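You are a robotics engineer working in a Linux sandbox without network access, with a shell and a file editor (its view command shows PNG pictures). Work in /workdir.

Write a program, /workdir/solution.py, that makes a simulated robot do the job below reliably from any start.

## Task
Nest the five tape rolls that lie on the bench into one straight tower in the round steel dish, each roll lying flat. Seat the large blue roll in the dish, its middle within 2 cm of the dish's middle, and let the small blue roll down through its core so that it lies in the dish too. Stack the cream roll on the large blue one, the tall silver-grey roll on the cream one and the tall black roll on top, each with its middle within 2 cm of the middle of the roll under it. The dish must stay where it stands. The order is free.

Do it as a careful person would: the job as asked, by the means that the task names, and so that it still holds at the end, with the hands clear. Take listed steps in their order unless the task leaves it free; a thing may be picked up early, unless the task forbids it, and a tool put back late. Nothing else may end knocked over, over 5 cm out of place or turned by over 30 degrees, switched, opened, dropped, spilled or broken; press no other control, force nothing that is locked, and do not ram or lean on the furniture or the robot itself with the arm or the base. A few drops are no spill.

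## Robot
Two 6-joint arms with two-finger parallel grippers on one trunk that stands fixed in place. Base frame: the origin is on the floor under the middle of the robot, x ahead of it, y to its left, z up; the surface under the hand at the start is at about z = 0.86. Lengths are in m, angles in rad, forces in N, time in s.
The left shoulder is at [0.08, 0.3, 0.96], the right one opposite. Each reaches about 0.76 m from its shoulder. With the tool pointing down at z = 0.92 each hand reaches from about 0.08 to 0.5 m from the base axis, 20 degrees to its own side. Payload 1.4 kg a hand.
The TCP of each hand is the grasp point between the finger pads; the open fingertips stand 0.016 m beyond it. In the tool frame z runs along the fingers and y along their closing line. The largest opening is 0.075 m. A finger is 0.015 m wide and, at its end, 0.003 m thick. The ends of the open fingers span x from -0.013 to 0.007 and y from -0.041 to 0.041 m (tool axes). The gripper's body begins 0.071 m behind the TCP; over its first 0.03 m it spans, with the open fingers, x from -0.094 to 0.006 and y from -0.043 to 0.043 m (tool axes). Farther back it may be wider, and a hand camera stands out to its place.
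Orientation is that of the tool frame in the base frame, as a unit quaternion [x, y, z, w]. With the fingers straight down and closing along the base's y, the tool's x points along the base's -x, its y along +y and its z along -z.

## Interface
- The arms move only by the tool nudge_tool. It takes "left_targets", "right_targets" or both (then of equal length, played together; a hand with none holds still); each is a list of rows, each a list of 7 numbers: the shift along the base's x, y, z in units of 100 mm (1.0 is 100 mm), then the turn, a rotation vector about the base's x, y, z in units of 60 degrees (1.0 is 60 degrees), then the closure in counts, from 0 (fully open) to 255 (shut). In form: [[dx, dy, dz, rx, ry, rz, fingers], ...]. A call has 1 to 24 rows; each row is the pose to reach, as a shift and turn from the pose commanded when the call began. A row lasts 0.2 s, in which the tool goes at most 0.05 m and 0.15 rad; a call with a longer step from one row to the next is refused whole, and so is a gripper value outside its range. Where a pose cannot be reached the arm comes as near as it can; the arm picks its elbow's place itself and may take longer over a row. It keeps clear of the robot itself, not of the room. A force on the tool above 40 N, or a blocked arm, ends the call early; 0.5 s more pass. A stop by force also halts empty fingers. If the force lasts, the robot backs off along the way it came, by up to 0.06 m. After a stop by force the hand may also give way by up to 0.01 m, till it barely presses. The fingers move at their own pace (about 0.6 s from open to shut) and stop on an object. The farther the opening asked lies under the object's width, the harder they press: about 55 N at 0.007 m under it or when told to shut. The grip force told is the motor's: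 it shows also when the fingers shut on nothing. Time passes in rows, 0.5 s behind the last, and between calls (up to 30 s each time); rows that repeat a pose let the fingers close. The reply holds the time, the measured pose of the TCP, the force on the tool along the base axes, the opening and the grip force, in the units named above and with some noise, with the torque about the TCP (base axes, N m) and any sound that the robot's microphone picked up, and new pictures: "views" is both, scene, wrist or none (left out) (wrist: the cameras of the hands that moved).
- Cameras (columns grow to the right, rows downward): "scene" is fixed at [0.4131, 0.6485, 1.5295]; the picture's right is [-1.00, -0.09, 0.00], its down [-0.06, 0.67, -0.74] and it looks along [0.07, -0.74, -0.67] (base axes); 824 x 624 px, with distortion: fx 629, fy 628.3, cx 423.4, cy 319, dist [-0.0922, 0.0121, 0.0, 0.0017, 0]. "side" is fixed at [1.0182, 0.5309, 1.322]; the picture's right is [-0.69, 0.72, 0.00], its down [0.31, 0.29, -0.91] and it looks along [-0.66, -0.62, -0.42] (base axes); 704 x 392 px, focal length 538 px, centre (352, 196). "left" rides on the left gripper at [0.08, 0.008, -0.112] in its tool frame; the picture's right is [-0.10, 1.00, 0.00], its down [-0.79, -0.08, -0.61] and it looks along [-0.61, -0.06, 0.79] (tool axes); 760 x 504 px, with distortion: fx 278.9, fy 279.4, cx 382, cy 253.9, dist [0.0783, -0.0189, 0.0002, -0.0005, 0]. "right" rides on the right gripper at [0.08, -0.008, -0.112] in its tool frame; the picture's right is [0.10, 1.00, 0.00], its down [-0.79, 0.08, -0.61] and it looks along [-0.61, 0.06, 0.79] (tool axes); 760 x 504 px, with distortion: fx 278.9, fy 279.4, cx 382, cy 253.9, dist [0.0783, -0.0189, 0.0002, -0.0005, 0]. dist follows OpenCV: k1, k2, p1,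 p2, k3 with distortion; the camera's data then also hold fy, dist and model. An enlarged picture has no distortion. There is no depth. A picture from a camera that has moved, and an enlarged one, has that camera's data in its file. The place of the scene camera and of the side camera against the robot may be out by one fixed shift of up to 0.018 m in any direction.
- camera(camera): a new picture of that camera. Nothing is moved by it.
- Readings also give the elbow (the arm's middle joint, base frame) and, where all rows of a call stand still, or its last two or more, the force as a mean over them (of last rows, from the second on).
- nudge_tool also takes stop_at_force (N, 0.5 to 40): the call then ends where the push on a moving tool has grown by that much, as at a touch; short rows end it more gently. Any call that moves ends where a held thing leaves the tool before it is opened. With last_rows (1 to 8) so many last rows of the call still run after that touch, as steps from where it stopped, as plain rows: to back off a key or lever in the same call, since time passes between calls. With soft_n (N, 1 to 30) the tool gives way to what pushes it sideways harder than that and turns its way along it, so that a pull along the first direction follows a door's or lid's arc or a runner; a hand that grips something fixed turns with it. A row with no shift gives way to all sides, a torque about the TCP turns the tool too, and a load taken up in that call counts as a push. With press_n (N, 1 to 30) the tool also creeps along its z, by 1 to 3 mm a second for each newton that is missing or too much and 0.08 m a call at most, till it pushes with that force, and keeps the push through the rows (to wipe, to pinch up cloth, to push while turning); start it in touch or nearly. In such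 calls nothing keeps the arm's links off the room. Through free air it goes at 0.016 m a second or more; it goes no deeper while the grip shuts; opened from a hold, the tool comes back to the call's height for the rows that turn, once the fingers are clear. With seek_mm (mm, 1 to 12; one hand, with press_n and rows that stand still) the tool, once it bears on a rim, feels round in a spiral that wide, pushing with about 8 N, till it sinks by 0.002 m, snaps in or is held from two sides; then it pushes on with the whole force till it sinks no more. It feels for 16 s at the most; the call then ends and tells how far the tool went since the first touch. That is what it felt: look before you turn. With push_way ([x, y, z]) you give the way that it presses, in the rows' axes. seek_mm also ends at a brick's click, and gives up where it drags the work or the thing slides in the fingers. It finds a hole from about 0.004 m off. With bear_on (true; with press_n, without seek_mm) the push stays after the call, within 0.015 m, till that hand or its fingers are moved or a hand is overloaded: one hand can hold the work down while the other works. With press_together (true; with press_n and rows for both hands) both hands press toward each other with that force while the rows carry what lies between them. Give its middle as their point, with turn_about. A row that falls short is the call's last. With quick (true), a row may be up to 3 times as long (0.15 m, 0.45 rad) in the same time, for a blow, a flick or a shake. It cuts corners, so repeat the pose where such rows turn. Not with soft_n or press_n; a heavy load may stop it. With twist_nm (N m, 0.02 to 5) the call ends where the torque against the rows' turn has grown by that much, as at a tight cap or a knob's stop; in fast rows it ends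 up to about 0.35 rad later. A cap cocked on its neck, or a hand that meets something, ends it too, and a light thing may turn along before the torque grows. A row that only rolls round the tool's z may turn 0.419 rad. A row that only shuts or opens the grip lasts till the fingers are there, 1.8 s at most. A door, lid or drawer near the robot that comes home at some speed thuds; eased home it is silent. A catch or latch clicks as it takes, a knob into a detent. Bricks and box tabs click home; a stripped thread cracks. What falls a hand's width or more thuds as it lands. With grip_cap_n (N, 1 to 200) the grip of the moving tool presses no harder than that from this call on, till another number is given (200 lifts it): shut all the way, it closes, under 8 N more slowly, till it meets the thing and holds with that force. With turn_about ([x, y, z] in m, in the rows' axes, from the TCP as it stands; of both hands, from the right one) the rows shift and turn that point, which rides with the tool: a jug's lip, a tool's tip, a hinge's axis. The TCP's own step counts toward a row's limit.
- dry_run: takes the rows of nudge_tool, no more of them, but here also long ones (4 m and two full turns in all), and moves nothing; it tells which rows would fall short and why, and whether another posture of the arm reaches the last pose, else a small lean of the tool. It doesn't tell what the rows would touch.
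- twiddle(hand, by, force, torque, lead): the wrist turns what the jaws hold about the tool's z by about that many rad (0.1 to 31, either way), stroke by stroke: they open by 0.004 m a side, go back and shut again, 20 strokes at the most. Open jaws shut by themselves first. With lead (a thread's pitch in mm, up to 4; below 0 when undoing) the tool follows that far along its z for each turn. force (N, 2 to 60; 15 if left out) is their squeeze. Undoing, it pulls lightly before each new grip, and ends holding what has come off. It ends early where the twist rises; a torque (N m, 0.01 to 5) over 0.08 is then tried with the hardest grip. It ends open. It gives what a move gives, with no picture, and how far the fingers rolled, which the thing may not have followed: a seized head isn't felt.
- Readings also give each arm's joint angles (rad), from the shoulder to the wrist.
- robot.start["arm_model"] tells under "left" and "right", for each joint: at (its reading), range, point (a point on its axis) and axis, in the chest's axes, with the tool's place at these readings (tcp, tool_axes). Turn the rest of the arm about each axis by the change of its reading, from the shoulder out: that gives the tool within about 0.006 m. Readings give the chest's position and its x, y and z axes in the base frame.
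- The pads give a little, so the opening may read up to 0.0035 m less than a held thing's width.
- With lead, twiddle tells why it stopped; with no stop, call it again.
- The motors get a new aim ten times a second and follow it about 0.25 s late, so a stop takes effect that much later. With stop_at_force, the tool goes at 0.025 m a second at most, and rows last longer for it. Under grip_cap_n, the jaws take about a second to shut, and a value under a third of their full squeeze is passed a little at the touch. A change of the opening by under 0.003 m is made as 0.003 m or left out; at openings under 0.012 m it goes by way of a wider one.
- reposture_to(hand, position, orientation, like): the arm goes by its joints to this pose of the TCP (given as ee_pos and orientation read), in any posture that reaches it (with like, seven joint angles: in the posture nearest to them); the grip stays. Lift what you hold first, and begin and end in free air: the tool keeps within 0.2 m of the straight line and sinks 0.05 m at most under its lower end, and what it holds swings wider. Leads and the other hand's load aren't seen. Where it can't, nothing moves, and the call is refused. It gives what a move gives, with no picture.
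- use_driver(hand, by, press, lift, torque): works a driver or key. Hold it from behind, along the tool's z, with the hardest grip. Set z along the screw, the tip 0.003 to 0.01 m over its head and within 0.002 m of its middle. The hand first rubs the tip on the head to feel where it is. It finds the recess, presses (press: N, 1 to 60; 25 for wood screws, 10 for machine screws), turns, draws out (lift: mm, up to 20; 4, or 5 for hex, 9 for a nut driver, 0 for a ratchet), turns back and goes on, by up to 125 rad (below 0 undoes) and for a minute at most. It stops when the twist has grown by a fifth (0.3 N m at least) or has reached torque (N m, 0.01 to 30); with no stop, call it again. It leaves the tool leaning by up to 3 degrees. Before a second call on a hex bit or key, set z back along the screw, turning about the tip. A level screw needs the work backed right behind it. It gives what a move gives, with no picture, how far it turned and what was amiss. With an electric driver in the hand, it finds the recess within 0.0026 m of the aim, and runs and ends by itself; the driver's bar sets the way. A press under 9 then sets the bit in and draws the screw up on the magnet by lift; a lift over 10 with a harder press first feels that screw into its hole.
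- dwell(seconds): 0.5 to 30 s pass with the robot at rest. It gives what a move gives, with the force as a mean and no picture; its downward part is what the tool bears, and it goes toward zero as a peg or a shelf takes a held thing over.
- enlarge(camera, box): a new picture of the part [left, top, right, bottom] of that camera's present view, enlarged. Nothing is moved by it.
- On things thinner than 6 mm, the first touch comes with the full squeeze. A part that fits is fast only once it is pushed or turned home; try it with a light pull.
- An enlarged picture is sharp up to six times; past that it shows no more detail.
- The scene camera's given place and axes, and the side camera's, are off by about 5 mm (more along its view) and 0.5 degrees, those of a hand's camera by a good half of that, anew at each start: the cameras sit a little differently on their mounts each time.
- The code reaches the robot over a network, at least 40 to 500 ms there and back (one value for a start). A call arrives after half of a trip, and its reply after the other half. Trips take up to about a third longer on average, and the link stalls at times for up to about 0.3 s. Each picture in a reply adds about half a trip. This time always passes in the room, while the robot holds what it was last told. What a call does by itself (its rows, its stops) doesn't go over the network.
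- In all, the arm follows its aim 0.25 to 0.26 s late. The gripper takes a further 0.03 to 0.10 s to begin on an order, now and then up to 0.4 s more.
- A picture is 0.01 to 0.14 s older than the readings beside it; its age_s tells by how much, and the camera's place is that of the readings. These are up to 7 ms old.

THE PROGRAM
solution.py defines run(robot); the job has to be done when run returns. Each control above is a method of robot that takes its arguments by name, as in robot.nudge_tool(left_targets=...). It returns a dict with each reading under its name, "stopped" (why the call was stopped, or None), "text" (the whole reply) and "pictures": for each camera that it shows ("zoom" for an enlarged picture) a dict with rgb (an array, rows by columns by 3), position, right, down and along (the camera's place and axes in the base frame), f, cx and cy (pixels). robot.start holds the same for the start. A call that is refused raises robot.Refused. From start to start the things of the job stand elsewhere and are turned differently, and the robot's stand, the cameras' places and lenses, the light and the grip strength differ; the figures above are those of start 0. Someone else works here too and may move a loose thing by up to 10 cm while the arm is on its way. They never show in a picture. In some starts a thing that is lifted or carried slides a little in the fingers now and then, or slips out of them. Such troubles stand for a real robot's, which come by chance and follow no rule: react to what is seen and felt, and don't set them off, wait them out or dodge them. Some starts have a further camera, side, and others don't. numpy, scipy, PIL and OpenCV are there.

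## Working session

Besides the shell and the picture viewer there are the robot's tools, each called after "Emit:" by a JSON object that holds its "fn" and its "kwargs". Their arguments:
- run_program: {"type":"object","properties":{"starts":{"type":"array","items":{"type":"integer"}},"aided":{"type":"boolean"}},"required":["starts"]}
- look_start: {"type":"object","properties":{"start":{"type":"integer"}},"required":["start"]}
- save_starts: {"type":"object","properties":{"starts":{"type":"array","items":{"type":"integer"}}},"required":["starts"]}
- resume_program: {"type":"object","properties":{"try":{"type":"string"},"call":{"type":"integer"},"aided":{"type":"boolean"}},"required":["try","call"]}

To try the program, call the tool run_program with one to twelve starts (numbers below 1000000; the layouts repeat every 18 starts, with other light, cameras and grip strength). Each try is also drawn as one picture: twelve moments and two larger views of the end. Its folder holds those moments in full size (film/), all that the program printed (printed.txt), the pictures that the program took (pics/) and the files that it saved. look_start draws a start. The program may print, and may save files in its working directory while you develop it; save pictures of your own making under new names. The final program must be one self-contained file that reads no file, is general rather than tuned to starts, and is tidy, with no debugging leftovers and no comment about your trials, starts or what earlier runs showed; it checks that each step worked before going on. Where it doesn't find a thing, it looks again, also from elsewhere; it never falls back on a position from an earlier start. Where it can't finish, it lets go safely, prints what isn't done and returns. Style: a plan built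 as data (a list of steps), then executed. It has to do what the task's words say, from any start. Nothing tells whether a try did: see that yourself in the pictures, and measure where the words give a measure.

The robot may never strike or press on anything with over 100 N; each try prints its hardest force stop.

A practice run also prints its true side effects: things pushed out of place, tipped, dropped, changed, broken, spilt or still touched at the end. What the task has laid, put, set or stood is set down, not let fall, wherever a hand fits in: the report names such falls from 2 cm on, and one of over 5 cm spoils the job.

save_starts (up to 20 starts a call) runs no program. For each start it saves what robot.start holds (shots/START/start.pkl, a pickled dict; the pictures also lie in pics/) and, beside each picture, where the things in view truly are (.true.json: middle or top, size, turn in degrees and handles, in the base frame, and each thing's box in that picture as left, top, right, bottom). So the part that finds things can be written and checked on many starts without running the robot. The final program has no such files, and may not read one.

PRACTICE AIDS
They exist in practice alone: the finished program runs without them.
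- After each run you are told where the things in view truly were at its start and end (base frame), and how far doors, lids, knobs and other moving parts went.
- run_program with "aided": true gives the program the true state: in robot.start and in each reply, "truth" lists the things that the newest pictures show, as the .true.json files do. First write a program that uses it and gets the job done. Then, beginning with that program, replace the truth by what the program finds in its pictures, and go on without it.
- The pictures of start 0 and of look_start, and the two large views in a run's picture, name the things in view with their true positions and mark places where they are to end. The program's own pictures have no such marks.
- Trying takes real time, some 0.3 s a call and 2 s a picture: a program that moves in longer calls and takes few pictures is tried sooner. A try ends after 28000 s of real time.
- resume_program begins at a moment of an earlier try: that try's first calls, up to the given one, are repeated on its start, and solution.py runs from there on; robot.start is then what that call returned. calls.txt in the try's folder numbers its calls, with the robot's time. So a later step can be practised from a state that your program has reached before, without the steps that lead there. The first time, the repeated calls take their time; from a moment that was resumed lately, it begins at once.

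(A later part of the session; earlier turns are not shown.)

```bash
cd /workdir; sed -n 421,860p solution.py
```

```text
        top, axis = top + step[:3], Rot.from_rotvec(step[3:] @ hinges).apply(axis)
    return judge(view, shape, Place(top, axis))


def leaders(tops, scores, count, apart, share=1):
    """The best-scoring candidates, with no more than share of them close together."""
    chosen = []
    for k in np.argsort(-scores)[:1000]:
        if len(chosen) < count and (np.linalg.norm(tops[chosen] - tops[k], axis=1) < apart).sum() < share:
            chosen.append(k)
    return chosen


def clashes(shape, tops, axes, places):
    """Whether a roll at each of many places would run through one of about its size that is known to be there."""
    clash = np.zeros(len(tops), bool)
    for other, place in places.items():
        if abs(other.radius - shape.radius) < 0.01:
            offsets = tops - axes * shape.height / 2 - place.top + place.axis * other.height / 2
            clash |= ((np.abs(offsets @ place.axis) < (shape.height + other.height) / 2 - 0.016)
                      & (np.linalg.norm(np.cross(offsets, place.axis), axis=1) < shape.radius))
    return clash


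def locate(view, shape, expected, spread, lean, taken=None):
    """Search for a shape within spread (m) and lean (rad) of where it is expected, but not in places taken."""
    def scores(slack):
        return rough_match(view, shape, tops, axes, slack) * ~clashes(shape, tops, axes, taken or {})

    rng = np.random.default_rng(0)
    count = int(np.clip(4e6 * np.max(spread) ** 2 * max(1, 12 * lean), 300, 60000))
    tops = expected.top + rng.uniform(-1, 1, (count, 3)) * spread
    axes = unit(expected.axis + rng.uniform(-1, 1, (count, 3)) * lean)
    distance = np.linalg.norm(expected.top - view.origin)
    pixel = distance / view.focal[0]
    for slack in (6, 4, 2.5):
        best = leaders(tops, scores(slack), 30, 0.4 * shape.radius, 10)
        noise = rng.normal(size=(3, len(best), 40, 3)) * (np.arange(40) > 0)[:, None]
        stride = 0.6 * slack * pixel
        depth = min(stride * distance / shape.radius, np.min(spread) / 2)
        sight = unit(tops[best, None] - view.origin)
        tops = (tops[best, None] + stride * noise[0] + depth * noise[1, ..., :1] * sight).reshape(-1, 3)
        axes = unit(axes[best, None] + min(stride / shape.radius, lean / 3) * noise[2]).reshape(-1, 3)
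    best = leaders(tops, scores(1.5), 4, 3 * pixel)
    starts = [expected] + [Place(tops[k], axes[k]) for k in best]
    fits = [refine(view, shape, start, expected, spread, lean) for start in starts]
    near = [fit for fit in fits if (np.abs(fit.place.top - expected.top) < 1.5 * spread + 0.004).all()]
    return max(near + [Fit(expected, 0.0, 0.0, 0.0)], key=lambda fit: fit.merit)


def scan_bench(view, shape):
    """The likeliest places of a shape that lies flat anywhere on the bench, the best first."""
    x, y = np.meshgrid(*(np.arange(low, high, 0.006) for low, high in WORK_AREA))
    tops = np.column_stack([x.ravel(), y.ravel(), np.full(x.size, BENCH_Z + shape.foot + shape.height)])
    axes = np.tile(UP, (len(tops), 1))
    keep = (colour_match(view, shape, tops, axes) > 0.3) & view.pixels(view.project(tops))[2]
    if not keep.any():
        return []
    tops = tops[keep]
    starts = [Place(tops[k], UP) for k in leaders(tops, rough_match(view, shape, tops, axes[keep], 2), 6, 0.02)]
    return sorted((refine(view, shape, start, start, 0.012, 0.02) for start in starts), key=lambda fit: -fit.merit)


def assign(view, shapes, taken):
    """Share out the likely places on the bench among the shapes, so that none overlaps another or one taken."""
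    def merit(fits):
        places = [*taken.items(), *((shape, fit.place) for shape, fit in zip(shapes, fits) if fit)]
        clash = any(across(p.top - q.top) < a.radius + b.radius - 0.02 and b not in taken
                    for (a, p), (b, q) in combinations(places, 2))
        return -1 if clash else sum(fit.merit - 0.5 for fit in fits if fit)

    best = max(product(*(scan_bench(view, shape)[:3] + [None] for shape in shapes)), key=merit)
    return {shape: fit.place for shape, fit in zip(shapes, best) if fit}


# -------------------------------------------------------------------- the arms

FULL_GAP = 0.075


class Arm:
    """One arm.  Its pose is the reading, put right by what its camera has seen of things on the map."""

    def __init__(self, robot, name):
        self.robot, self.name = robot, name
        self.twist = Rot.identity()     # from the tool as read to the tool as it is
        self.bias = np.zeros(3)         # from the map to the readings
        self.oriented = False           # whether it has learnt these two
        self.closure = 0
        self.roll = self.hold = None    # what it carries, and where that is in the tool frame
        self.take_readings(robot.start)
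        self.aim = self.reading.position[2]     # the height it was last told
        joints = np.array(robot.start["arm_model"][name]["point"]) + robot.start["chest position"]
        self.base = joints[0] * [1, 1, 0]
        self.shoulder = across(joints[1] - joints[0]), joints[1][2]
        self.rest = Pose(self.base + [0.19, 0, BENCH_Z + 0.11], pointing(0, 0.2))
        self.links = np.linalg.norm(joints[3] - joints[1]), np.linalg.norm(joints[4] - joints[3])

    def take_readings(self, reply):
        self.reading = Pose(np.array(reply[f"{self.name}_ee_pos"]), Rot.from_quat(reply[f"{self.name}_orientation"]))
        self.gap, self.elbow = reply[f"{self.name}_finger_gap"], np.array(reply[f"{self.name}_elbow"])

    @property
    def pose(self):
        return Pose(self.reading.position - self.bias, self.reading.rotation * self.twist)

    @property
    def load(self):
        """The place of the carried roll."""
        return self.pose.to_base(self.hold)

    @property
    def pinching(self):
        return self.gap > 0.005

    @property
    def slump(self):
        """How far the tool may sink on its way, once friction and what it bears on no longer hold it up."""
        return max(self.reading.position[2] - self.aim + 0.012 + (self.roll.sag if self.roll else 0), 0)

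    def heading(self, point):
        return np.arctan2(*(point - self.base)[1::-1])

    def spare_reach(self, pose):
        """How far a pose is within the arm's reach (m); an angle to a joint's end counts a tenth."""
        tool = (pose.rotation * self.twist.inv()).as_matrix()
        wrist = pose.position + self.bias + tool @ [-0.044, 0, -0.1663] - self.base
        ahead = unit(wrist * [1, 1, 0])
        forward, upward = tool[:, 2] @ ahead, tool[2, 2]
        droop = np.pi - np.arctan2(forward, -upward)
        out = across(wrist) - 0.074 * np.sin(droop) - self.shoulder[0]
        up = wrist[2] - 0.074 * np.cos(droop) - self.shoulder[1]
        upper, fore = self.links
        span = np.hypot(out, up)
        bend = np.arccos(np.clip((span ** 2 + fore ** 2 - upper ** 2) / (2 * span * fore), -1, 1))
        flex = droop - np.arctan2(out, up) - bend
        spin = np.arccos(np.clip(tool[:, 0] @ (np.cos(droop) * ahead - np.sin(droop) * UP), -1, 1))
        angles = 1.77 - flex, 1.29 + flex, 2.05 - spin, np.hypot(forward, upward) - 0.2
        return min(upper + fore - span, span - 0.15, 0.1 * min(angles))

    def within_reach(self, pose, margin=0.003):
        """The pose, drawn back toward the shoulder if it is too far off."""
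        lift = (self.aim - self.reading.position[2]) * UP
        back = unit((self.base - pose.position) * [1, 1, 0]) * 0.002
        for _ in range(40):
            here, nearer = (self.spare_reach(pose.shifted(shift)) for shift in (lift, lift + back))
            if here > margin or nearer < here + 0.0002:
                break
            pose = pose.shifted(back)
        return pose

    def follow(self, poses, pace=0.03, look=False):
        """Move through the poses, by pace (m) a row at most; with look, return the hand camera's view."""
        path = [self.pose]
        for pose in poses:
            last = path[-1]
            rows = max(np.linalg.norm(pose.position - last.position) / pace,
                       (pose.rotation * last.rotation.inv()).magnitude() / min(0.12, 6 * pace))
            rows = max(1, int(np.ceil(rows)))
            path += [last.towards(pose, k / rows) for k in range(1, rows + 1)]
        path[-1:] = [path[-2].towards(path[-1], share) for share in (0.6, 0.9, 1, 1)]
        for k in range(0, len(path) - 1, 24):
            start, last_call = path[k], k + 25 >= len(path)
            rows = [[*map(float, (pose.position - start.position) * 10),
                     *map(float, (pose.rotation * start.rotation.inv()).as_rotvec() * 3 / np.pi), self.closure]
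                    for pose in path[k + 1:k + 25]]
            reply = self.robot.nudge_tool(**{f"{self.name}_targets": rows},
                                          views="wrist" if look and last_call else "none")
            self.take_readings(reply)
            self.aim = self.reading.position[2] if reply["stopped"] else self.aim + rows[-1][2] / 10
            if reply["stopped"]:
                raise Trouble(f"the {self.name} arm was stopped: {reply['stopped']}")
            if self.roll and not self.pinching:
                raise Trouble(f"the {self.roll.name} left the fingers")
            if across(self.pose.position - path[k + len(rows)].position) > 0.05:
                raise Trouble(f"the {self.name} arm fell short")
        return self.view(reply["pictures"][self.name]) if look else None

    def move(self, pose, pace=0.012):
        """A short, slow move, as far as the reach allows; returns the hand camera's view."""
        return self.follow([self.within_reach(pose)], pace, look=True)

    def look(self):
        """Let the arm come to rest; returns the hand camera's view."""
        return self.follow([self.pose] * 3, look=True)

    def bed(self):
        """Go on down by little steps till something bears the load."""
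        for _ in range(4):
            before = self.pose
            self.follow([before.shifted(-0.008 * UP)], pace=0.004)
            if before.position[2] - self.pose.position[2] < 0.005:
                break

    def rise(self, height):
        """Go straight up, drawing back only from where the reach ends."""
        start = self.pose
        self.follow([self.within_reach(start.shifted(z * UP)) for z in np.linspace(0, height, 7)[1:]], pace=0.012)

    def set_gap(self, gap):
        self.closure = int(np.clip(round(255 * (1 - gap / FULL_GAP)), 0, 255))
        self.follow([self.pose] * 2)

    def view(self, picture):
        view = View(picture)
        view.carry(self.reading, self.pose)
        return view.without([self.pose.points(part) for part in hand_parts(self.gap)])

    def level_by(self, view, place):
        """Learn the tool's true lean from a thing that lies level; puts the view and the thing's place right."""
        before = self.pose
        self.twist = self.reading.rotation.inv() * turn_onto(place.axis, UP) * before.rotation
        view.carry(before, self.pose)
        return Place(self.pose.to_base(before.to_tool(place)).top, UP)

    def bulk(self):
        """Corners of the convex parts of the whole arm."""
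        wrist = self.pose.points([[-0.044, 0, -0.24], [-0.044, 0, -0.15]])
        joints = [self.base + self.shoulder[1] * UP, self.elbow, *wrist]
        cube = np.array(list(product((-0.04, 0.04), repeat=3)))
        links = [np.vstack([start + cube, end + cube]) for start, end in zip(joints, joints[1:])]
        return links + [self.pose.points(part) for part in hand_parts(self.gap) + [CAMERA]]

    def body(self):
        """Points all over the hand and its load, in the tool frame."""
        points = hand_points(self.gap)
        return np.vstack([points, self.hold.rims(self.roll)]) if self.roll else points


def wall_pinch(roll, pitch, side):
    """Where a roll is in the tool frame when the fingers, at that pitch, pinch its wall squarely."""
    sin, cos = np.sin(pitch), np.cos(pitch)
    depth = min(roll.pinch, 0.62 * roll.bore / np.tan(pitch))
    corner = 0.016 * sin - 0.006 * cos
    back = corner - depth * np.tan(pitch)
    front = corner + 0.012 * cos + max(depth - 0.012 * sin, 0) * max(np.tan(np.radians(42) - pitch), 0)
    inner = np.sqrt(max(roll.bore ** 2 - ((front - back) / 2) ** 2, 0))
    top = np.array([(front + back) / 2, side * (roll.radius + inner) / 2, depth - 0.016 * cos - 0.006 * sin])
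    return Pose(np.zeros(3), pointing(0, pitch)).to_tool(Place(top, UP))


def pose_for(hold, place, heading):
    """The tool's pose, facing a heading, at which what it holds comes to a place."""
    rotation = turn_onto(hold.axis, -UP)
    facing = np.cross(rotation.apply([0, 1, 0]), UP)
    rotation = Rot.from_euler("z", -np.arctan2(facing[1], facing[0])) * rotation
    rotation = turn_onto(UP, place.axis) * pointing(heading, 0) * rotation
    return Pose(place.top - rotation.apply(hold.top), rotation)


def slantwise(pose):
    """The direction between straight up and back along the fingers."""
    return unit(1.5 * UP - pose.rotation.apply(UP))


# --------------------------------------------------------------------- the map

LOOKOUTS = np.array([(x, y * side) for side in (1, -1) for x, y in ((0.4, 0.38), (0.58, 0.34), (0.6, 0.1), (0.4, 0.1))])
HAND_RANGE = 0.45   # how far off a hand camera can place a roll


def lying_at(shape, point):
    """The place of a thing that lies flat on the bench under a point."""
    return Place(np.r_[point[:2], BENCH_Z + shape.foot + shape.height], UP)


def seat(step, base):
    """Where a step's roll belongs, its base being at that place."""
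    return Place(base.top + (step.roll.height - step.inside * step.base.height) * UP, UP)


def covering(shape, place, places):
    """The rolls that lie over a thing, the highest first."""
    above = [roll for roll, other in places.items() if roll not in (DISH, shape)
             and across(other.top - place.top) < shape.radius + roll.radius - 0.015
             and other.top[2] > place.top[2] + 0.004
             and other.top[2] - roll.height + roll.radius * np.sin(other.tilt) > place.top[2] - 0.012]
    return sorted(above, key=lambda roll: -places[roll].top[2])


def headroom(points, places):
    """How far the points have to rise to be over the bench and the things near them."""
    need = BENCH_Z - points[:, 2].min()
    for shape, place in places.items():
        over = across(points - place.top) < shape.radius + 0.04
        if over.any():
            need = max(need, place.rims(shape)[:, 2].max() - points[over, 2].min())
    return need


def hidden_share(shape, place, eye, places):
    """How much of a thing's upper edge the taller things hide from a point."""
    rays = eye + np.linspace(0, 1, 16)[:, None, None] * (place.rims(shape)[:24] - eye)
    blocked = np.zeros(rays.shape[:2], bool)
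    for other, there in places.items():
        if there.top[2] > place.top[2] + 0.012:
            blocked |= (across(rays - there.top) < other.radius) & (rays[..., 2] < there.top[2])
    return blocked.any(0).mean()


def sight(view, shape, expected, places, spread, lean):
    """Search a view for a thing, allowing for what the other things hide of it."""
    rolls = {roll: place for roll, place in places.items() if roll not in (DISH, shape)}
    if shape is DISH:
        sunk = any(across(place.top - expected.top) < 0.04 and place.top[2] < expected.top[2]
                   for place in rolls.values())
    else:
        dish = places.get(DISH)
        sunk = bool(dish and across(dish.top - expected.top) < 0.04 and expected.top[2] < dish.top[2] + 0.008)
    farthest = across(expected.top - view.origin) + 0.04
    view = view.without([place.rims(roll) for roll, place in rolls.items()
                         if place.top[2] > expected.top[2] + 0.012 and across(place.top - view.origin) < farthest])
    return locate(view, replace(shape, sunk=sunk), expected, spread, lean)


class Survey:
    """A search for all the things, in one view after another."""

    def __init__(self, robot, arms):
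        self.robot, self.arms = robot, arms
        self.last = {}          # where each thing was last known to be
        self.found = {}
        self.too_high = {}      # by how much a fixed camera's given place is too high

    @property
    def missing(self):
        return [shape for shape in THINGS if shape not in self.found]

    def begin(self, places):
        self.last.update(places)
        self.found = {}

    def lookouts(self):
        """Goes through points for a hand to look at: where the missing things last were, then all the bench."""
        yield from (self.last[shape].top[:2] for shape in THINGS if shape in self.last and shape in self.missing)
        yield from (point for point in LOOKOUTS if self.missing)

    def past_arms(self, view):
        return view.without([part for arm in self.arms for part in arm.bulk()])

    def search_fixed(self, cameras):
        """Look for what is missing with fixed cameras; the first survey also learns their height."""
        for camera in cameras:
            if self.missing and camera in self.robot.start["pictures"]:
                view = self.past_arms(View(self.robot.camera(camera=camera)["pictures"][camera]))
                if not self.last and camera not in self.too_high:
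                    misses = [place.top[2] - lying_at(shape, place.top).top[2]
                              for shape, place in assign(view, THINGS, {}).items()]
                    self.too_high[camera] = np.median(misses or [0])
                view.origin = view.origin - self.too_high.get(camera, self.too_high["scene"]) * UP
                self.search(view, camera)

    def search(self, view, camera=None):
        """Look for what is missing: where it last was, then flat on the bench, then leaning on something."""
        on_bench = cache(lambda: assign(view, self.missing, {**self.contents(), **self.found}))
        shows_dish = any(self.find_dish(view, camera, guess) for guess in self.dish_guesses(view, on_bench))
        skip = () if shows_dish else self.contents()        # the tower can only be measured against the dish
        for roll in self.lost_rolls(skip):
            self.examine(view, camera, roll, self.last.get(roll))
        for roll in self.lost_rolls(skip):
            self.examine(view, camera, roll, on_bench().get(roll))
        for near in (None, DISH):
            for roll in self.lost_rolls(skip):
                if shows_dish and roll in self.last:
                    middle = lying_at(roll, self.last.get(near, self.last[roll]).top).shifted(0.04 * UP)
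                    fit = locate(view, roll, middle, np.array([0.12, 0.12, 0.05]), 0.7, self.found)
                    self.examine(view, camera, roll, fit.place if fit.colour > 0.5 else None)

    def dish_guesses(self, view, on_bench):
        """Goes through the places where the dish may be, the likeliest first."""
        yield self.found.get(DISH, self.last.get(DISH))
        if len(self.contents()) > 1 and DISH not in self.found:
            yield locate(view, replace(DISH, sunk=True), self.last[DISH], np.array([0.12, 0.12, 0.01]), 0.005).place
        yield on_bench().get(DISH)

    def lost_rolls(self, skip):
        """Goes through the missing rolls, from the highest down; one that is covered counts as found."""
        rolls = [shape for shape in self.missing if shape is not DISH and shape not in skip]
        for roll in sorted(rolls, key=lambda roll: -self.last[roll].top[2] if roll in self.last else 0):
            if roll not in self.found:
                yield roll
            for other, place in self.contents().items():
                if other is not DISH and covering(other, place, self.found):
                    self.found.setdefault(other, place)

    def contents(self):
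        """The dish and what was last in it."""
        dish = self.last.get(DISH)
        return {shape: place for shape, place in self.last.items() if dish and across(place.top - dish.top) < 0.03}

    def find_dish(self, view, camera, guess):
        """Find the dish, and take its contents along if it has moved; or set the view right by it."""
        if guess is None:
            return False
        guess, last, contents = lying_at(DISH, guess.top), self.last.get(DISH), self.contents()
        shifted = {shape: place.shifted(guess.top - last.top) for shape, place in contents.items()}
        fit = sight(self.closer(view, camera, guess), DISH, guess, shifted, 0.02, 0.005 if camera else 0.08)
        seen = Place(view.at_height(fit.place.top, guess.top[2]), UP)
        moved = across(seen.top - last.top) if last else 0
        if not fit.sure or (moved > 0.03 and fit.merit < 1):
            return False
        dish = self.found.setdefault(DISH, last if last and moved < (0.006 if camera == "scene" else 0.03) else seen)
        if camera != "scene" or across(dish.top - seen.top) > 0.006:
            view.origin = view.origin + dish.top - seen.top
        self.last.update({shape: place.shifted(dish.top - last.top) for shape, place in contents.items()})
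        return True

    def examine(self, view, camera, roll, guess):
        """Take a close look for a roll at a guessed place."""
        if guess is None or (camera is None and np.linalg.norm(guess.top - view.origin) > HAND_RANGE):
            return
        close = self.closer(view, camera, guess)
        fit = sight(close, roll, guess, self.found, 0.02, 0.08)
        if fit.sure and fit.merit > 2 and fit.colour > 0.2:
            if fit.edges < 0.88:        # it may lie higher than guessed, on something
                wider = sight(close, roll, fit.place, self.found, 0.04, 0.25)
                fit = wider if wider.merit > 1.2 * fit.merit and wider.edges > fit.edges + 0.08 else fit
            place = self.settled(view, roll, fit.place)
            doubtful = place.tilt > 0.2 and (fit.edges < 0.8 or fit.merit < 3.2)    # stray arcs pass for a leaning roll
            buried = place.rims(roll)[:, 2].min() < BENCH_Z - 0.014
            if not (doubtful or buried or clashes(roll, place.top[None], place.axis[None], self.found)[0]):
                self.found[roll] = place

    def closer(self, view, camera, place):
        """An enlargement of a fixed camera's view around a place."""
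        if camera is None:
            return view
        half = view.size / 7
        middle = np.clip(view.project(place.top), half, view.size - half)
        reply = self.robot.enlarge(camera=camera, box=[int(v) for v in np.r_[middle - half, middle + half]])
        zoomed = View(reply["pictures"]["zoom"], 2, view.bench)
        zoomed.origin = view.origin
        return self.past_arms(zoomed)

    def settled(self, view, roll, place):
        """A level roll is at the height of the bench, or of its place in the tower, if the sighting agrees."""
        for known in filter(None, (self.contents().get(roll), lying_at(roll, place.top))):
            top = view.at_height(place.top, known.top[2])
            level = max(place.tilt, known.tilt) < 0.07
            if level and abs((place.top - top)[2]) < 0.019 and across(top - known.top) < 0.04:
```

```bash
cd /workdir; sed -n 861,1260p solution.py
```

```text
                return Place(top, UP)
        return place


# --------------------------------------------------------------------- the job

PITCHES = np.radians(np.arange(20, 66, 5))
TURNS = np.radians(np.arange(-45, 46, 15))
DETOUR = 0.008      # the effort of putting a roll down on the way
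CLEARING = 0.02     # the effort of moving a neighbour away
PLAY = 0.007        # a step by which the fingers are opened
ROUNDS = 40


@dataclass(frozen=True)
class Move:
    """A way to take a roll to a goal: the arm, and where the roll is in its tool frame."""
    effort: float
    roll: Shape
    goal: Place
    arm: Arm = None
    hold: Place = None


class Job:
    """The map of the things, and the moves that work through the plan."""

    def __init__(self, robot):
        self.robot = robot
        self.arms = [Arm(robot, "left"), Arm(robot, "right")]
        self.places = {}    # where each thing lies; a carried roll isn't in it
        self.search = Survey(robot, self.arms)
        self.spots = {}     # where each roll first lay: patches of the bench that are free of clutter
        self.setbacks = 0   # in a row
        self.fruitless = 0  # surveys in a row that left nothing to try

    def seated(self, step):
        if step.roll not in self.places or step.base not in self.places:
            return False
        place = self.places[step.roll]
        miss = place.top - seat(step, self.places[step.base]).top
        return across(miss) < (0.018 if step.inside else 0.014) and abs(miss[2]) < 0.012 and place.tilt < 0.07

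    # ------------------------------------------------------------------ looking

    def survey(self):
        """Map all things afresh: by the fixed cameras, then again with an arm moved, and by its camera."""
        cameras = ("scene", "side")[:3 - self.setbacks % 4]     # if setbacks go on, one of them may be misleading
        self.search.begin(self.places)
        self.search.search_fixed(cameras)
        for point in self.search.lookouts():
            arm, idle = self.arms if point[1] > 0 else self.arms[::-1]
            self.park(idle)
            way = np.r_[point, 0] - arm.base
            position = arm.base + np.clip(across(way) - 0.11, 0.26, 0.44) * unit(way) + (BENCH_Z + 0.2) * UP
            self.travel(arm, Pose(position, pointing(arm.heading(position), 0.45)))
            self.search.search_fixed(cameras)
            if self.search.missing:
                self.search.search(self.level_look(arm))
        for arm in self.arms:
            self.park(arm)
        self.places = dict(self.search.found)
        self.spots = {**{shape: place.top for shape, place in self.places.items() if shape is not DISH}, **self.spots}

    def level_look(self, arm):
        """The hand camera's view; till the arm has its bearings, it is set level by the clearest thing on the bench."""
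        view = arm.look()
        if not arm.oriented:
            fits = [locate(view, shape, place, 0.03, 0.1) for shape, place in assign(view, THINGS, {}).items()]
            fits = [fit for fit in fits if fit.sure and fit.merit > 3 and fit.place.tilt < 0.16]
            if fits:
                arm.level_by(view, max(fits, key=lambda fit: fit.merit).place)
        return view

    def sight_lying(self, arm, view, shape, spread, lean):
        """Where the hand camera shows a thing of the map, or None.  A level one also shows how the tool leans."""
        known = self.places[shape]
        fit = sight(view, shape, known, {**self.places, arm.roll: arm.load} if arm.roll else self.places, spread, lean)
        if not fit.sure:        # in deep shadow, a faint outline just where it is expected bears the map out
            return known if fit.edges > 0.55 and np.linalg.norm(fit.place.top - known.top) < 0.003 else None
        return arm.level_by(view, fit.place) if known.tilt < 0.01 else fit.place

    def sight_roll(self, arm, view, roll, spread, lean):
        """Find a roll of the map afresh.  Its height is the map's, so it sets that of the arm right."""
        place = self.sight_lying(arm, view, roll, spread, lean)
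        if place is None:
            raise Trouble(f"the {roll.name} isn't where it was")
        rise = (place.top - self.places[roll].top) * UP
        arm.bias, self.places[roll] = arm.bias + rise, place.shifted(-rise)

    def sight_base(self, arm, view, base, spread, lean):
        """Set the arm's readings right by a part of the tower; tells whether it was seen."""
        place = self.sight_lying(arm, view, base, spread, lean)
        if place:
            arm.bias = arm.bias + place.top - self.places[base].top
        return place is not None

    def sight_load(self, arm, view):
        """Find the carried roll afresh, as it may have slid in the fingers; tells whether its place is known."""
        fit = sight(view, arm.roll, arm.load, self.places, 0.005, 0.06)
        if fit.edges < 0.75:
            slid = sight(view, arm.roll, arm.load.shifted(-0.01 * UP), self.places, 0.025, 0.35)
            if slid.merit > max(1.3 * fit.merit, 2):
                fit = slid
        if fit.sure:
            arm.hold = arm.pose.to_tool(fit.place)
        return fit.edges > 0.53

    def came_along(self, arm, view, roll):
        """Whether a roll that was let go is seen on the fingers rather than where it was put."""
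        hanging = sight(view, roll, arm.load, self.places, 0.008, 0.15)
        lifted = hanging.sure and hanging.place.top[2] > self.places[roll].top[2] + 0.01
        return lifted and hanging.edges > sight(view, roll, self.places[roll], self.places, 0.008, 0.04).edges

    def take_bearings(self, arm):
        """Learn how an arm's readings stand to the map, from a look at the top of the tower."""
        arm.bias, arm.twist = np.zeros(3), Rot.identity()
        shape = (covering(DISH, self.places[DISH], self.places) + [DISH])[0]
        top = self.places[shape].top
        back = 0.09 * unit((arm.base - top) * [1, 1, 0])
        self.travel(arm, Pose(top + back + 0.07 * UP, pointing(arm.heading(top), 0.45)))
        arm.oriented = self.sight_base(arm, arm.look(), shape, 0.035, 0.1)
        if not arm.oriented:
            raise Trouble(f"the {shape.name} isn't where it was")

    # ----------------------------------------------------------------- planning

    def approach(self, arm, roll, hold, place, absent=None):
        """The easiest way to have a hold on a roll at a place: its effort, and the heading (None if there is none)."""
        hand, options = hand_points(roll.wall + 0.01), [(np.inf, None)]
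        others = {shape: other for shape, other in self.places.items() if shape not in (roll, absent)}
        idle = next(other.rest.position for other in self.arms if other is not arm)
        for turn in TURNS:
            heading = arm.heading(place.top) + turn
            pose = pose_for(hold, place, heading)
            reach = min(arm.spare_reach(pose.shifted(shift)) for shift in (0, 0.02 * UP))
            if reach > 0.003:
                points = pose.points(hand)
                room = clearances(points, others)
                if room.min() > -0.008 and across(np.vstack([points, place.rims(roll)]) - idle).min() > 0.13:
                    strain = 0.5 * max(0.03 - reach, 0) + max(0.015 - reach, 0) + 0.004 * turn ** 2
                    blindness = 0.08 * hidden_share(roll, place, pose.points(EYE), others)
                    options.append((strain + blindness + np.maximum(0.012 - room, 0).sum(), heading))
        return min(options, key=lambda option: option[0])

    def best_move(self, roll, start, goal, absent=None):
        """The arm and the hold that serve best at both ends; after setbacks the choice is varied."""
        moves, whim = [], np.random.default_rng(self.setbacks)
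        for arm, pitch, side in product(self.arms, PITCHES, (-1, 1)):
            hold = wall_pinch(roll, pitch, side)
            effort = 0.012 * abs(pitch - 0.5) + 0.25 * max(pitch - 0.8, 0) ** 2 + 0.001 * self.setbacks * whim.random()
            effort += sum(self.approach(arm, roll, hold, place, absent)[0] for place in (start, goal))
            moves.append(Move(effort, roll, goal, arm, hold))
        return min(moves, key=lambda move: move.effort)

    def free_spots(self, roll):
        """Places on the bench where a roll can be put down."""
        spots = [lying_at(roll, point) for shape, point in self.spots.items() if shape.radius > roll.radius - 0.003]
        return [spot for spot in spots if all(across(spot.top - place.top) > roll.radius + shape.radius + 0.003
                                              for shape, place in self.places.items())]

    def route(self, step, goal):
        """The first move of a roll toward its seat: straight there, or to a spot from where it is easier to take."""
        roll, start = step.roll, self.places[step.roll]
        direct = self.best_move(roll, start, goal)
        effort = direct.effort
        if not step.inside and across(start.top - goal.top) < 2.15 * roll.radius:
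            effort += 1     # it lies on or against its base, which has to be surveyed once the roll is off it
        options = [(effort, direct)]
        for spot in self.free_spots(roll):
            onward = self.best_move(roll, spot, goal).effort + DETOUR
            if onward < effort:
                move = self.best_move(roll, start, spot)
                options.append((move.effort + onward, move))
        return min(options, key=lambda option: option[0])[1]

    def hindering(self, roll):
        """Goes through the rolls on the bench that make one much harder to take; after setbacks, less is enough."""
        start, dish = self.places[roll], self.places[DISH]
        for other, place in self.places.items():
            if other is not roll and across(place.top - start.top) < 0.2 and across(place.top - dish.top) > 0.1:
                effort, without = (self.best_move(roll, start, start, absent).effort for absent in (None, other))
                if effort > without + CLEARING / (1 + self.setbacks):
                    yield other

    def clearing(self, roll, shape):
        """The easiest move that takes a roll away from a thing."""
        start, thing = self.places[roll], self.places[shape]
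        moves = [self.best_move(roll, start, spot) for spot in self.free_spots(roll)
                 if across(spot.top - thing.top) > across(start.top - thing.top) + 0.015]
        return min(moves + [Move(np.inf, roll, start)], key=lambda move: move.effort)

    def next_move(self, step, goal):
        """Take away what lies on the step's roll or on its base, then what hinders; else move the roll itself."""
        others = {shape: place for shape, place in self.places.items() if shape is not step.roll}
        for shape in (step.roll, step.base):
            above = covering(shape, self.places[shape], others)
            if above:
                return self.clearing(above[0], shape)
        for roll in self.hindering(step.roll):
            move = self.clearing(roll, step.roll)
            if move.effort < np.inf:
                return move
        return self.route(step, goal)

    # ------------------------------------------------------------------- moving

    def way_over(self, arm, goal):
        """Poses from the arm's to a goal, no higher over the things on the way than it takes to clear them."""
        start, body = arm.pose, arm.body()
        things = {shape: place for shape, place in {**self.search.last, **self.places}.items() if shape is not arm.roll}
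        count = 2 + int(across(goal.position - start.position) / 0.02)
        poses = [start.towards(goal, share) for share in np.linspace(0, 1, count)]
        heights = np.array([pose.position[2] + headroom(pose.points(body), things) for pose in poses])
        heights += arm.slump + (0.042 if arm.roll else 0.034)     # a load may slide down in the fingers
        heights[[0, -1]] = np.maximum(heights[[0, -1]], [start.position[2], goal.position[2]])
        heights = (heights - 0.02 * np.abs(np.subtract.outer(range(count), range(count)))).max(1)
        heights = np.minimum(np.maximum.accumulate(heights), np.maximum.accumulate(heights[::-1])[::-1])
        return [pose.shifted((z - pose.position[2]) * UP) for pose, z in zip(poses, heights)]

    def travel(self, arm, goal):
        """Rise till the hand is clear of everything, then go to a pose."""
        for _ in range(6):
            way = self.way_over(arm, goal)
            lack = (way[0].position - arm.pose.position)[2]
            if lack < 0.006:
                return arm.follow([arm.within_reach(pose, 0.012) for pose in way[1:] + [goal]])
            arm.rise(lack)
        raise Trouble(f"the {arm.name} hand doesn't get clear")

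    def park(self, arm):
        if across(arm.rest.position - arm.pose.position) > 0.04:
            self.travel(arm, arm.rest)
            arm.aim = arm.reading.position[2]

    def heading_for(self, arm, roll, hold, place):
        heading = self.approach(arm, roll, hold, place)[1]
        if heading is None:
            raise Trouble(f"the {arm.name} hand can't reach there with its hold on the {roll.name}")
        return heading

    def pick(self, arm, roll, hold):
        """Close in on a roll by sight, pinch its wall and lift it."""
        if not arm.oriented:
            self.take_bearings(arm)
        pose = pose_for(hold, self.places[roll], self.heading_for(arm, roll, hold, self.places[roll]))
        arm.set_gap(roll.wall + (0.012 if across(self.places[roll].top - self.places[DISH].top) < 0.02 else 0.02))
        self.travel(arm, pose.shifted(0.065 * slantwise(pose)))
        self.sight_roll(arm, arm.look(), roll, 0.025, 0.08)
        heading = self.heading_for(arm, roll, hold, self.places[roll])
        short = 0.004 * pointing(heading, 0).apply([1, 0, 0])       # the slanting tips enter nearest the far wall
        for height in (roll.pinch + 0.02, roll.pinch + 0.007, 0.0):
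            offset = height * UP + short * (height > 0)
            for _ in range(5):
                view = arm.move(pose_for(hold, self.places[roll], heading).shifted(offset))
                self.sight_roll(arm, view, roll, 0.008, 0.04)
                miss = arm.pose.position - offset - pose_for(hold, self.places[roll], heading).position
                aside, amiss = across(miss), abs(miss[2] + 0.0025)      # a little too deep does no harm
                if (aside < 0.0045 and amiss < 0.004 + 0.2 * height) or arm.slump > 0.035:
                    break
            if aside > 0.008 or amiss > 0.0065 + height:
                raise Trouble(f"the fingers don't get round the wall of the {roll.name}")
        arm.set_gap(0)
        if not -0.005 < arm.gap - roll.wall < 0.012:
            raise Trouble(f"the fingers missed the wall of the {roll.name}")
        arm.roll, arm.hold = roll, arm.pose.to_tool(self.places.pop(roll))
        self.sight_load(arm, arm.move(arm.pose.shifted(0.04 * UP)))

    def let_down(self, arm, goal, heading, into=None):
        """Lower the roll to a goal by short moves, aimed by sight till it is into its base; tells if it got there."""
        entry, slack = (into.height, 0.0025) if into else (0.0, 0.005)
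        pressed = 0.0
        for count in range(24):
            miss, before = arm.load.top - goal.top, arm.pose.position[2]
            height = miss[2]
            if height < 0.001 or (height < 0.005 and pressed > 0.008):
                return across(miss) < 0.009
            if pressed > 0.028:
                break
            if across(miss) < slack * max(1, count / 10) or height < entry:     # the reach may end a little short
                drop = min(0.013, height + 0.002)
            else:
                drop = max(height - entry - 0.022 - 0.4 * across(miss), 0)
            view = arm.move(pose_for(arm.hold, goal.shifted((height - drop) * UP), heading), pace=0.008)
            pressed = max(pressed + drop - (before - arm.pose.position[2]), 0)
            if arm.load.top[2] > goal.top[2] + entry - 0.003:
                self.sight_load(arm, view)
            if into and arm.load.top[2] > goal.top[2] + entry + 0.005:
                self.sight_base(arm, view, into, 0.005, 0.03)
        return False

    def release(self, arm, goal, cramped=False):
        """Make sure that the roll is borne, open the fingers, draw them out and see that it stays behind."""
        arm.bed()
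        roll = arm.roll
        self.places[roll], arm.roll = Place(np.r_[arm.load.top[:2], goal.top[2]], UP), None
        arm.set_gap(arm.gap + (1 if cramped else 2) * PLAY)
        for attempt in range(3):
            if cramped or attempt:      # the inner finger may wedge in the core: move it, but not the outer one
                arm.follow([arm.pose.shifted(PLAY / 2 * np.sign(arm.hold.top[1]) * arm.pose.rotation.apply([0, 1, 0]))])
                arm.set_gap(arm.gap + PLAY)
            low = arm.pose
            arm.rise(roll.pinch + 0.01 + arm.slump)
            if not self.came_along(arm, arm.look(), roll):
                return
            arm.follow([low], pace=0.008)
        raise Trouble(f"the {roll.name} clings to the fingers")

    def put(self, arm, step):
        """Carry the roll to beside its base for a look at that, let it down onto its seat and let go."""
        goal, into = seat(step, self.places[step.base]), step.base if step.inside else None
        if not into:        # aim a little toward the dish's middle, so that errors don't add up to a lean
            inward = (self.places[DISH].top - goal.top) * [1, 1, 0]
            goal = goal.shifted(min(across(inward) / 2, 0.004) * unit(inward))
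        for _ in range(3):
            heading = self.heading_for(arm, arm.roll, arm.hold, goal)
            outward = np.sign(arm.hold.top[1]) * pointing(heading, 0).apply([0, 1, 0])
            beside = goal.shifted(0.06 * outward + (0.04 + step.inside * step.base.height) * UP)
            self.travel(arm, pose_for(arm.hold, beside, heading))
            view = arm.look()
            if not self.sight_load(arm, view):
                raise Trouble(f"the {step.roll.name} has slid out of sight")
            if not self.sight_base(arm, view, step.base, 0.02, 0.06):
                raise Trouble(f"the {step.base.name} isn't where it was")
            heading = self.heading_for(arm, arm.roll, arm.hold, goal)
            if self.let_down(arm, goal.shifted(0.0025 * step.inside * outward), heading, into):
                return self.release(arm, goal, cramped=step.inside)
        raise Trouble(f"the {step.roll.name} doesn't go down onto its seat")

    def put_down(self, arm, spots):
        """Set the carried roll down on the bench, at the easiest of some spots."""
        spots = sorted(spots, key=lambda spot: across(spot.top - arm.load.top))
        options = [(*self.approach(arm, arm.roll, arm.hold, spot), spot) for spot in spots]
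        _, heading, spot = min(options, key=lambda option: option[0] + 0.01 * across(option[2].top - arm.load.top))
        heading = arm.heading(spot.top) if heading is None else heading
        self.travel(arm, pose_for(arm.hold, spot.shifted(0.035 * UP), heading))
        self.sight_load(arm, arm.look())
        self.let_down(arm, spot, heading)
        self.release(arm, spot)

    # ------------------------------------------------------------ the whole job

    def advance(self, step):
        """Make one move toward a step: seat its roll, pass it nearer, or take away a roll that is in its way."""
        self.fruitless += 1
        for shape in (DISH, step.base, step.roll):
            if shape not in self.places:
                raise Trouble(f"the {shape.name} is nowhere to be seen")
        goal = seat(step, self.places[step.base])
        move = self.next_move(step, goal)
        if move.effort == np.inf:
            raise Trouble(f"no hand can take the {move.roll.name} anywhere")
        self.fruitless = 0
        self.pick(move.arm, move.roll, move.hold)
        if move.goal is goal:
            self.put(move.arm, step)
        else:
            self.put_down(move.arm, [move.goal])

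    def clear_hands(self):
        """Put down or let go of whatever is held, and draw both hands back."""
        for arm in self.arms:
            if arm.roll and arm.pinching:
                self.put_down(arm, self.free_spots(arm.roll) or [lying_at(arm.roll, arm.load.top)])
            if arm.roll:
                self.places[arm.roll], arm.roll = lying_at(arm.roll, arm.load.top), None
            if arm.closure == 255:
                arm.set_gap(arm.gap + 0.012)
            if arm.pose.position[2] < BENCH_Z + 0.07:
                arm.rise(0.07)
            self.park(arm)

    def execute(self, plan):
        """Work through the plan, with a fresh survey before each move and at the end; returns the steps left."""
        for _ in range(ROUNDS):
            try:
                self.clear_hands()
                self.survey()
                left = [step for step in plan if not self.seated(step)]
                if not left:
                    return []
                self.advance(left[0])
                self.setbacks = 0
            except (Trouble, self.robot.Refused) as trouble:
                print(f"Setback: {trouble}.")
                self.setbacks += 1
            if self.fruitless > 3 or self.setbacks > 11:
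                break
        with suppress(Trouble, self.robot.Refused):
            self.clear_hands()
            self.survey()
        return [step for step in plan if not self.seated(step)]


def run(robot):
    left = Job(robot).execute(PLAN)
    for step in left:
        print(f"Not done: the {step.roll.name} isn't seated {'in' if step.inside else 'on'} the {step.base.name}.")
    if not left:
        print("The tower stands in the dish.")
```

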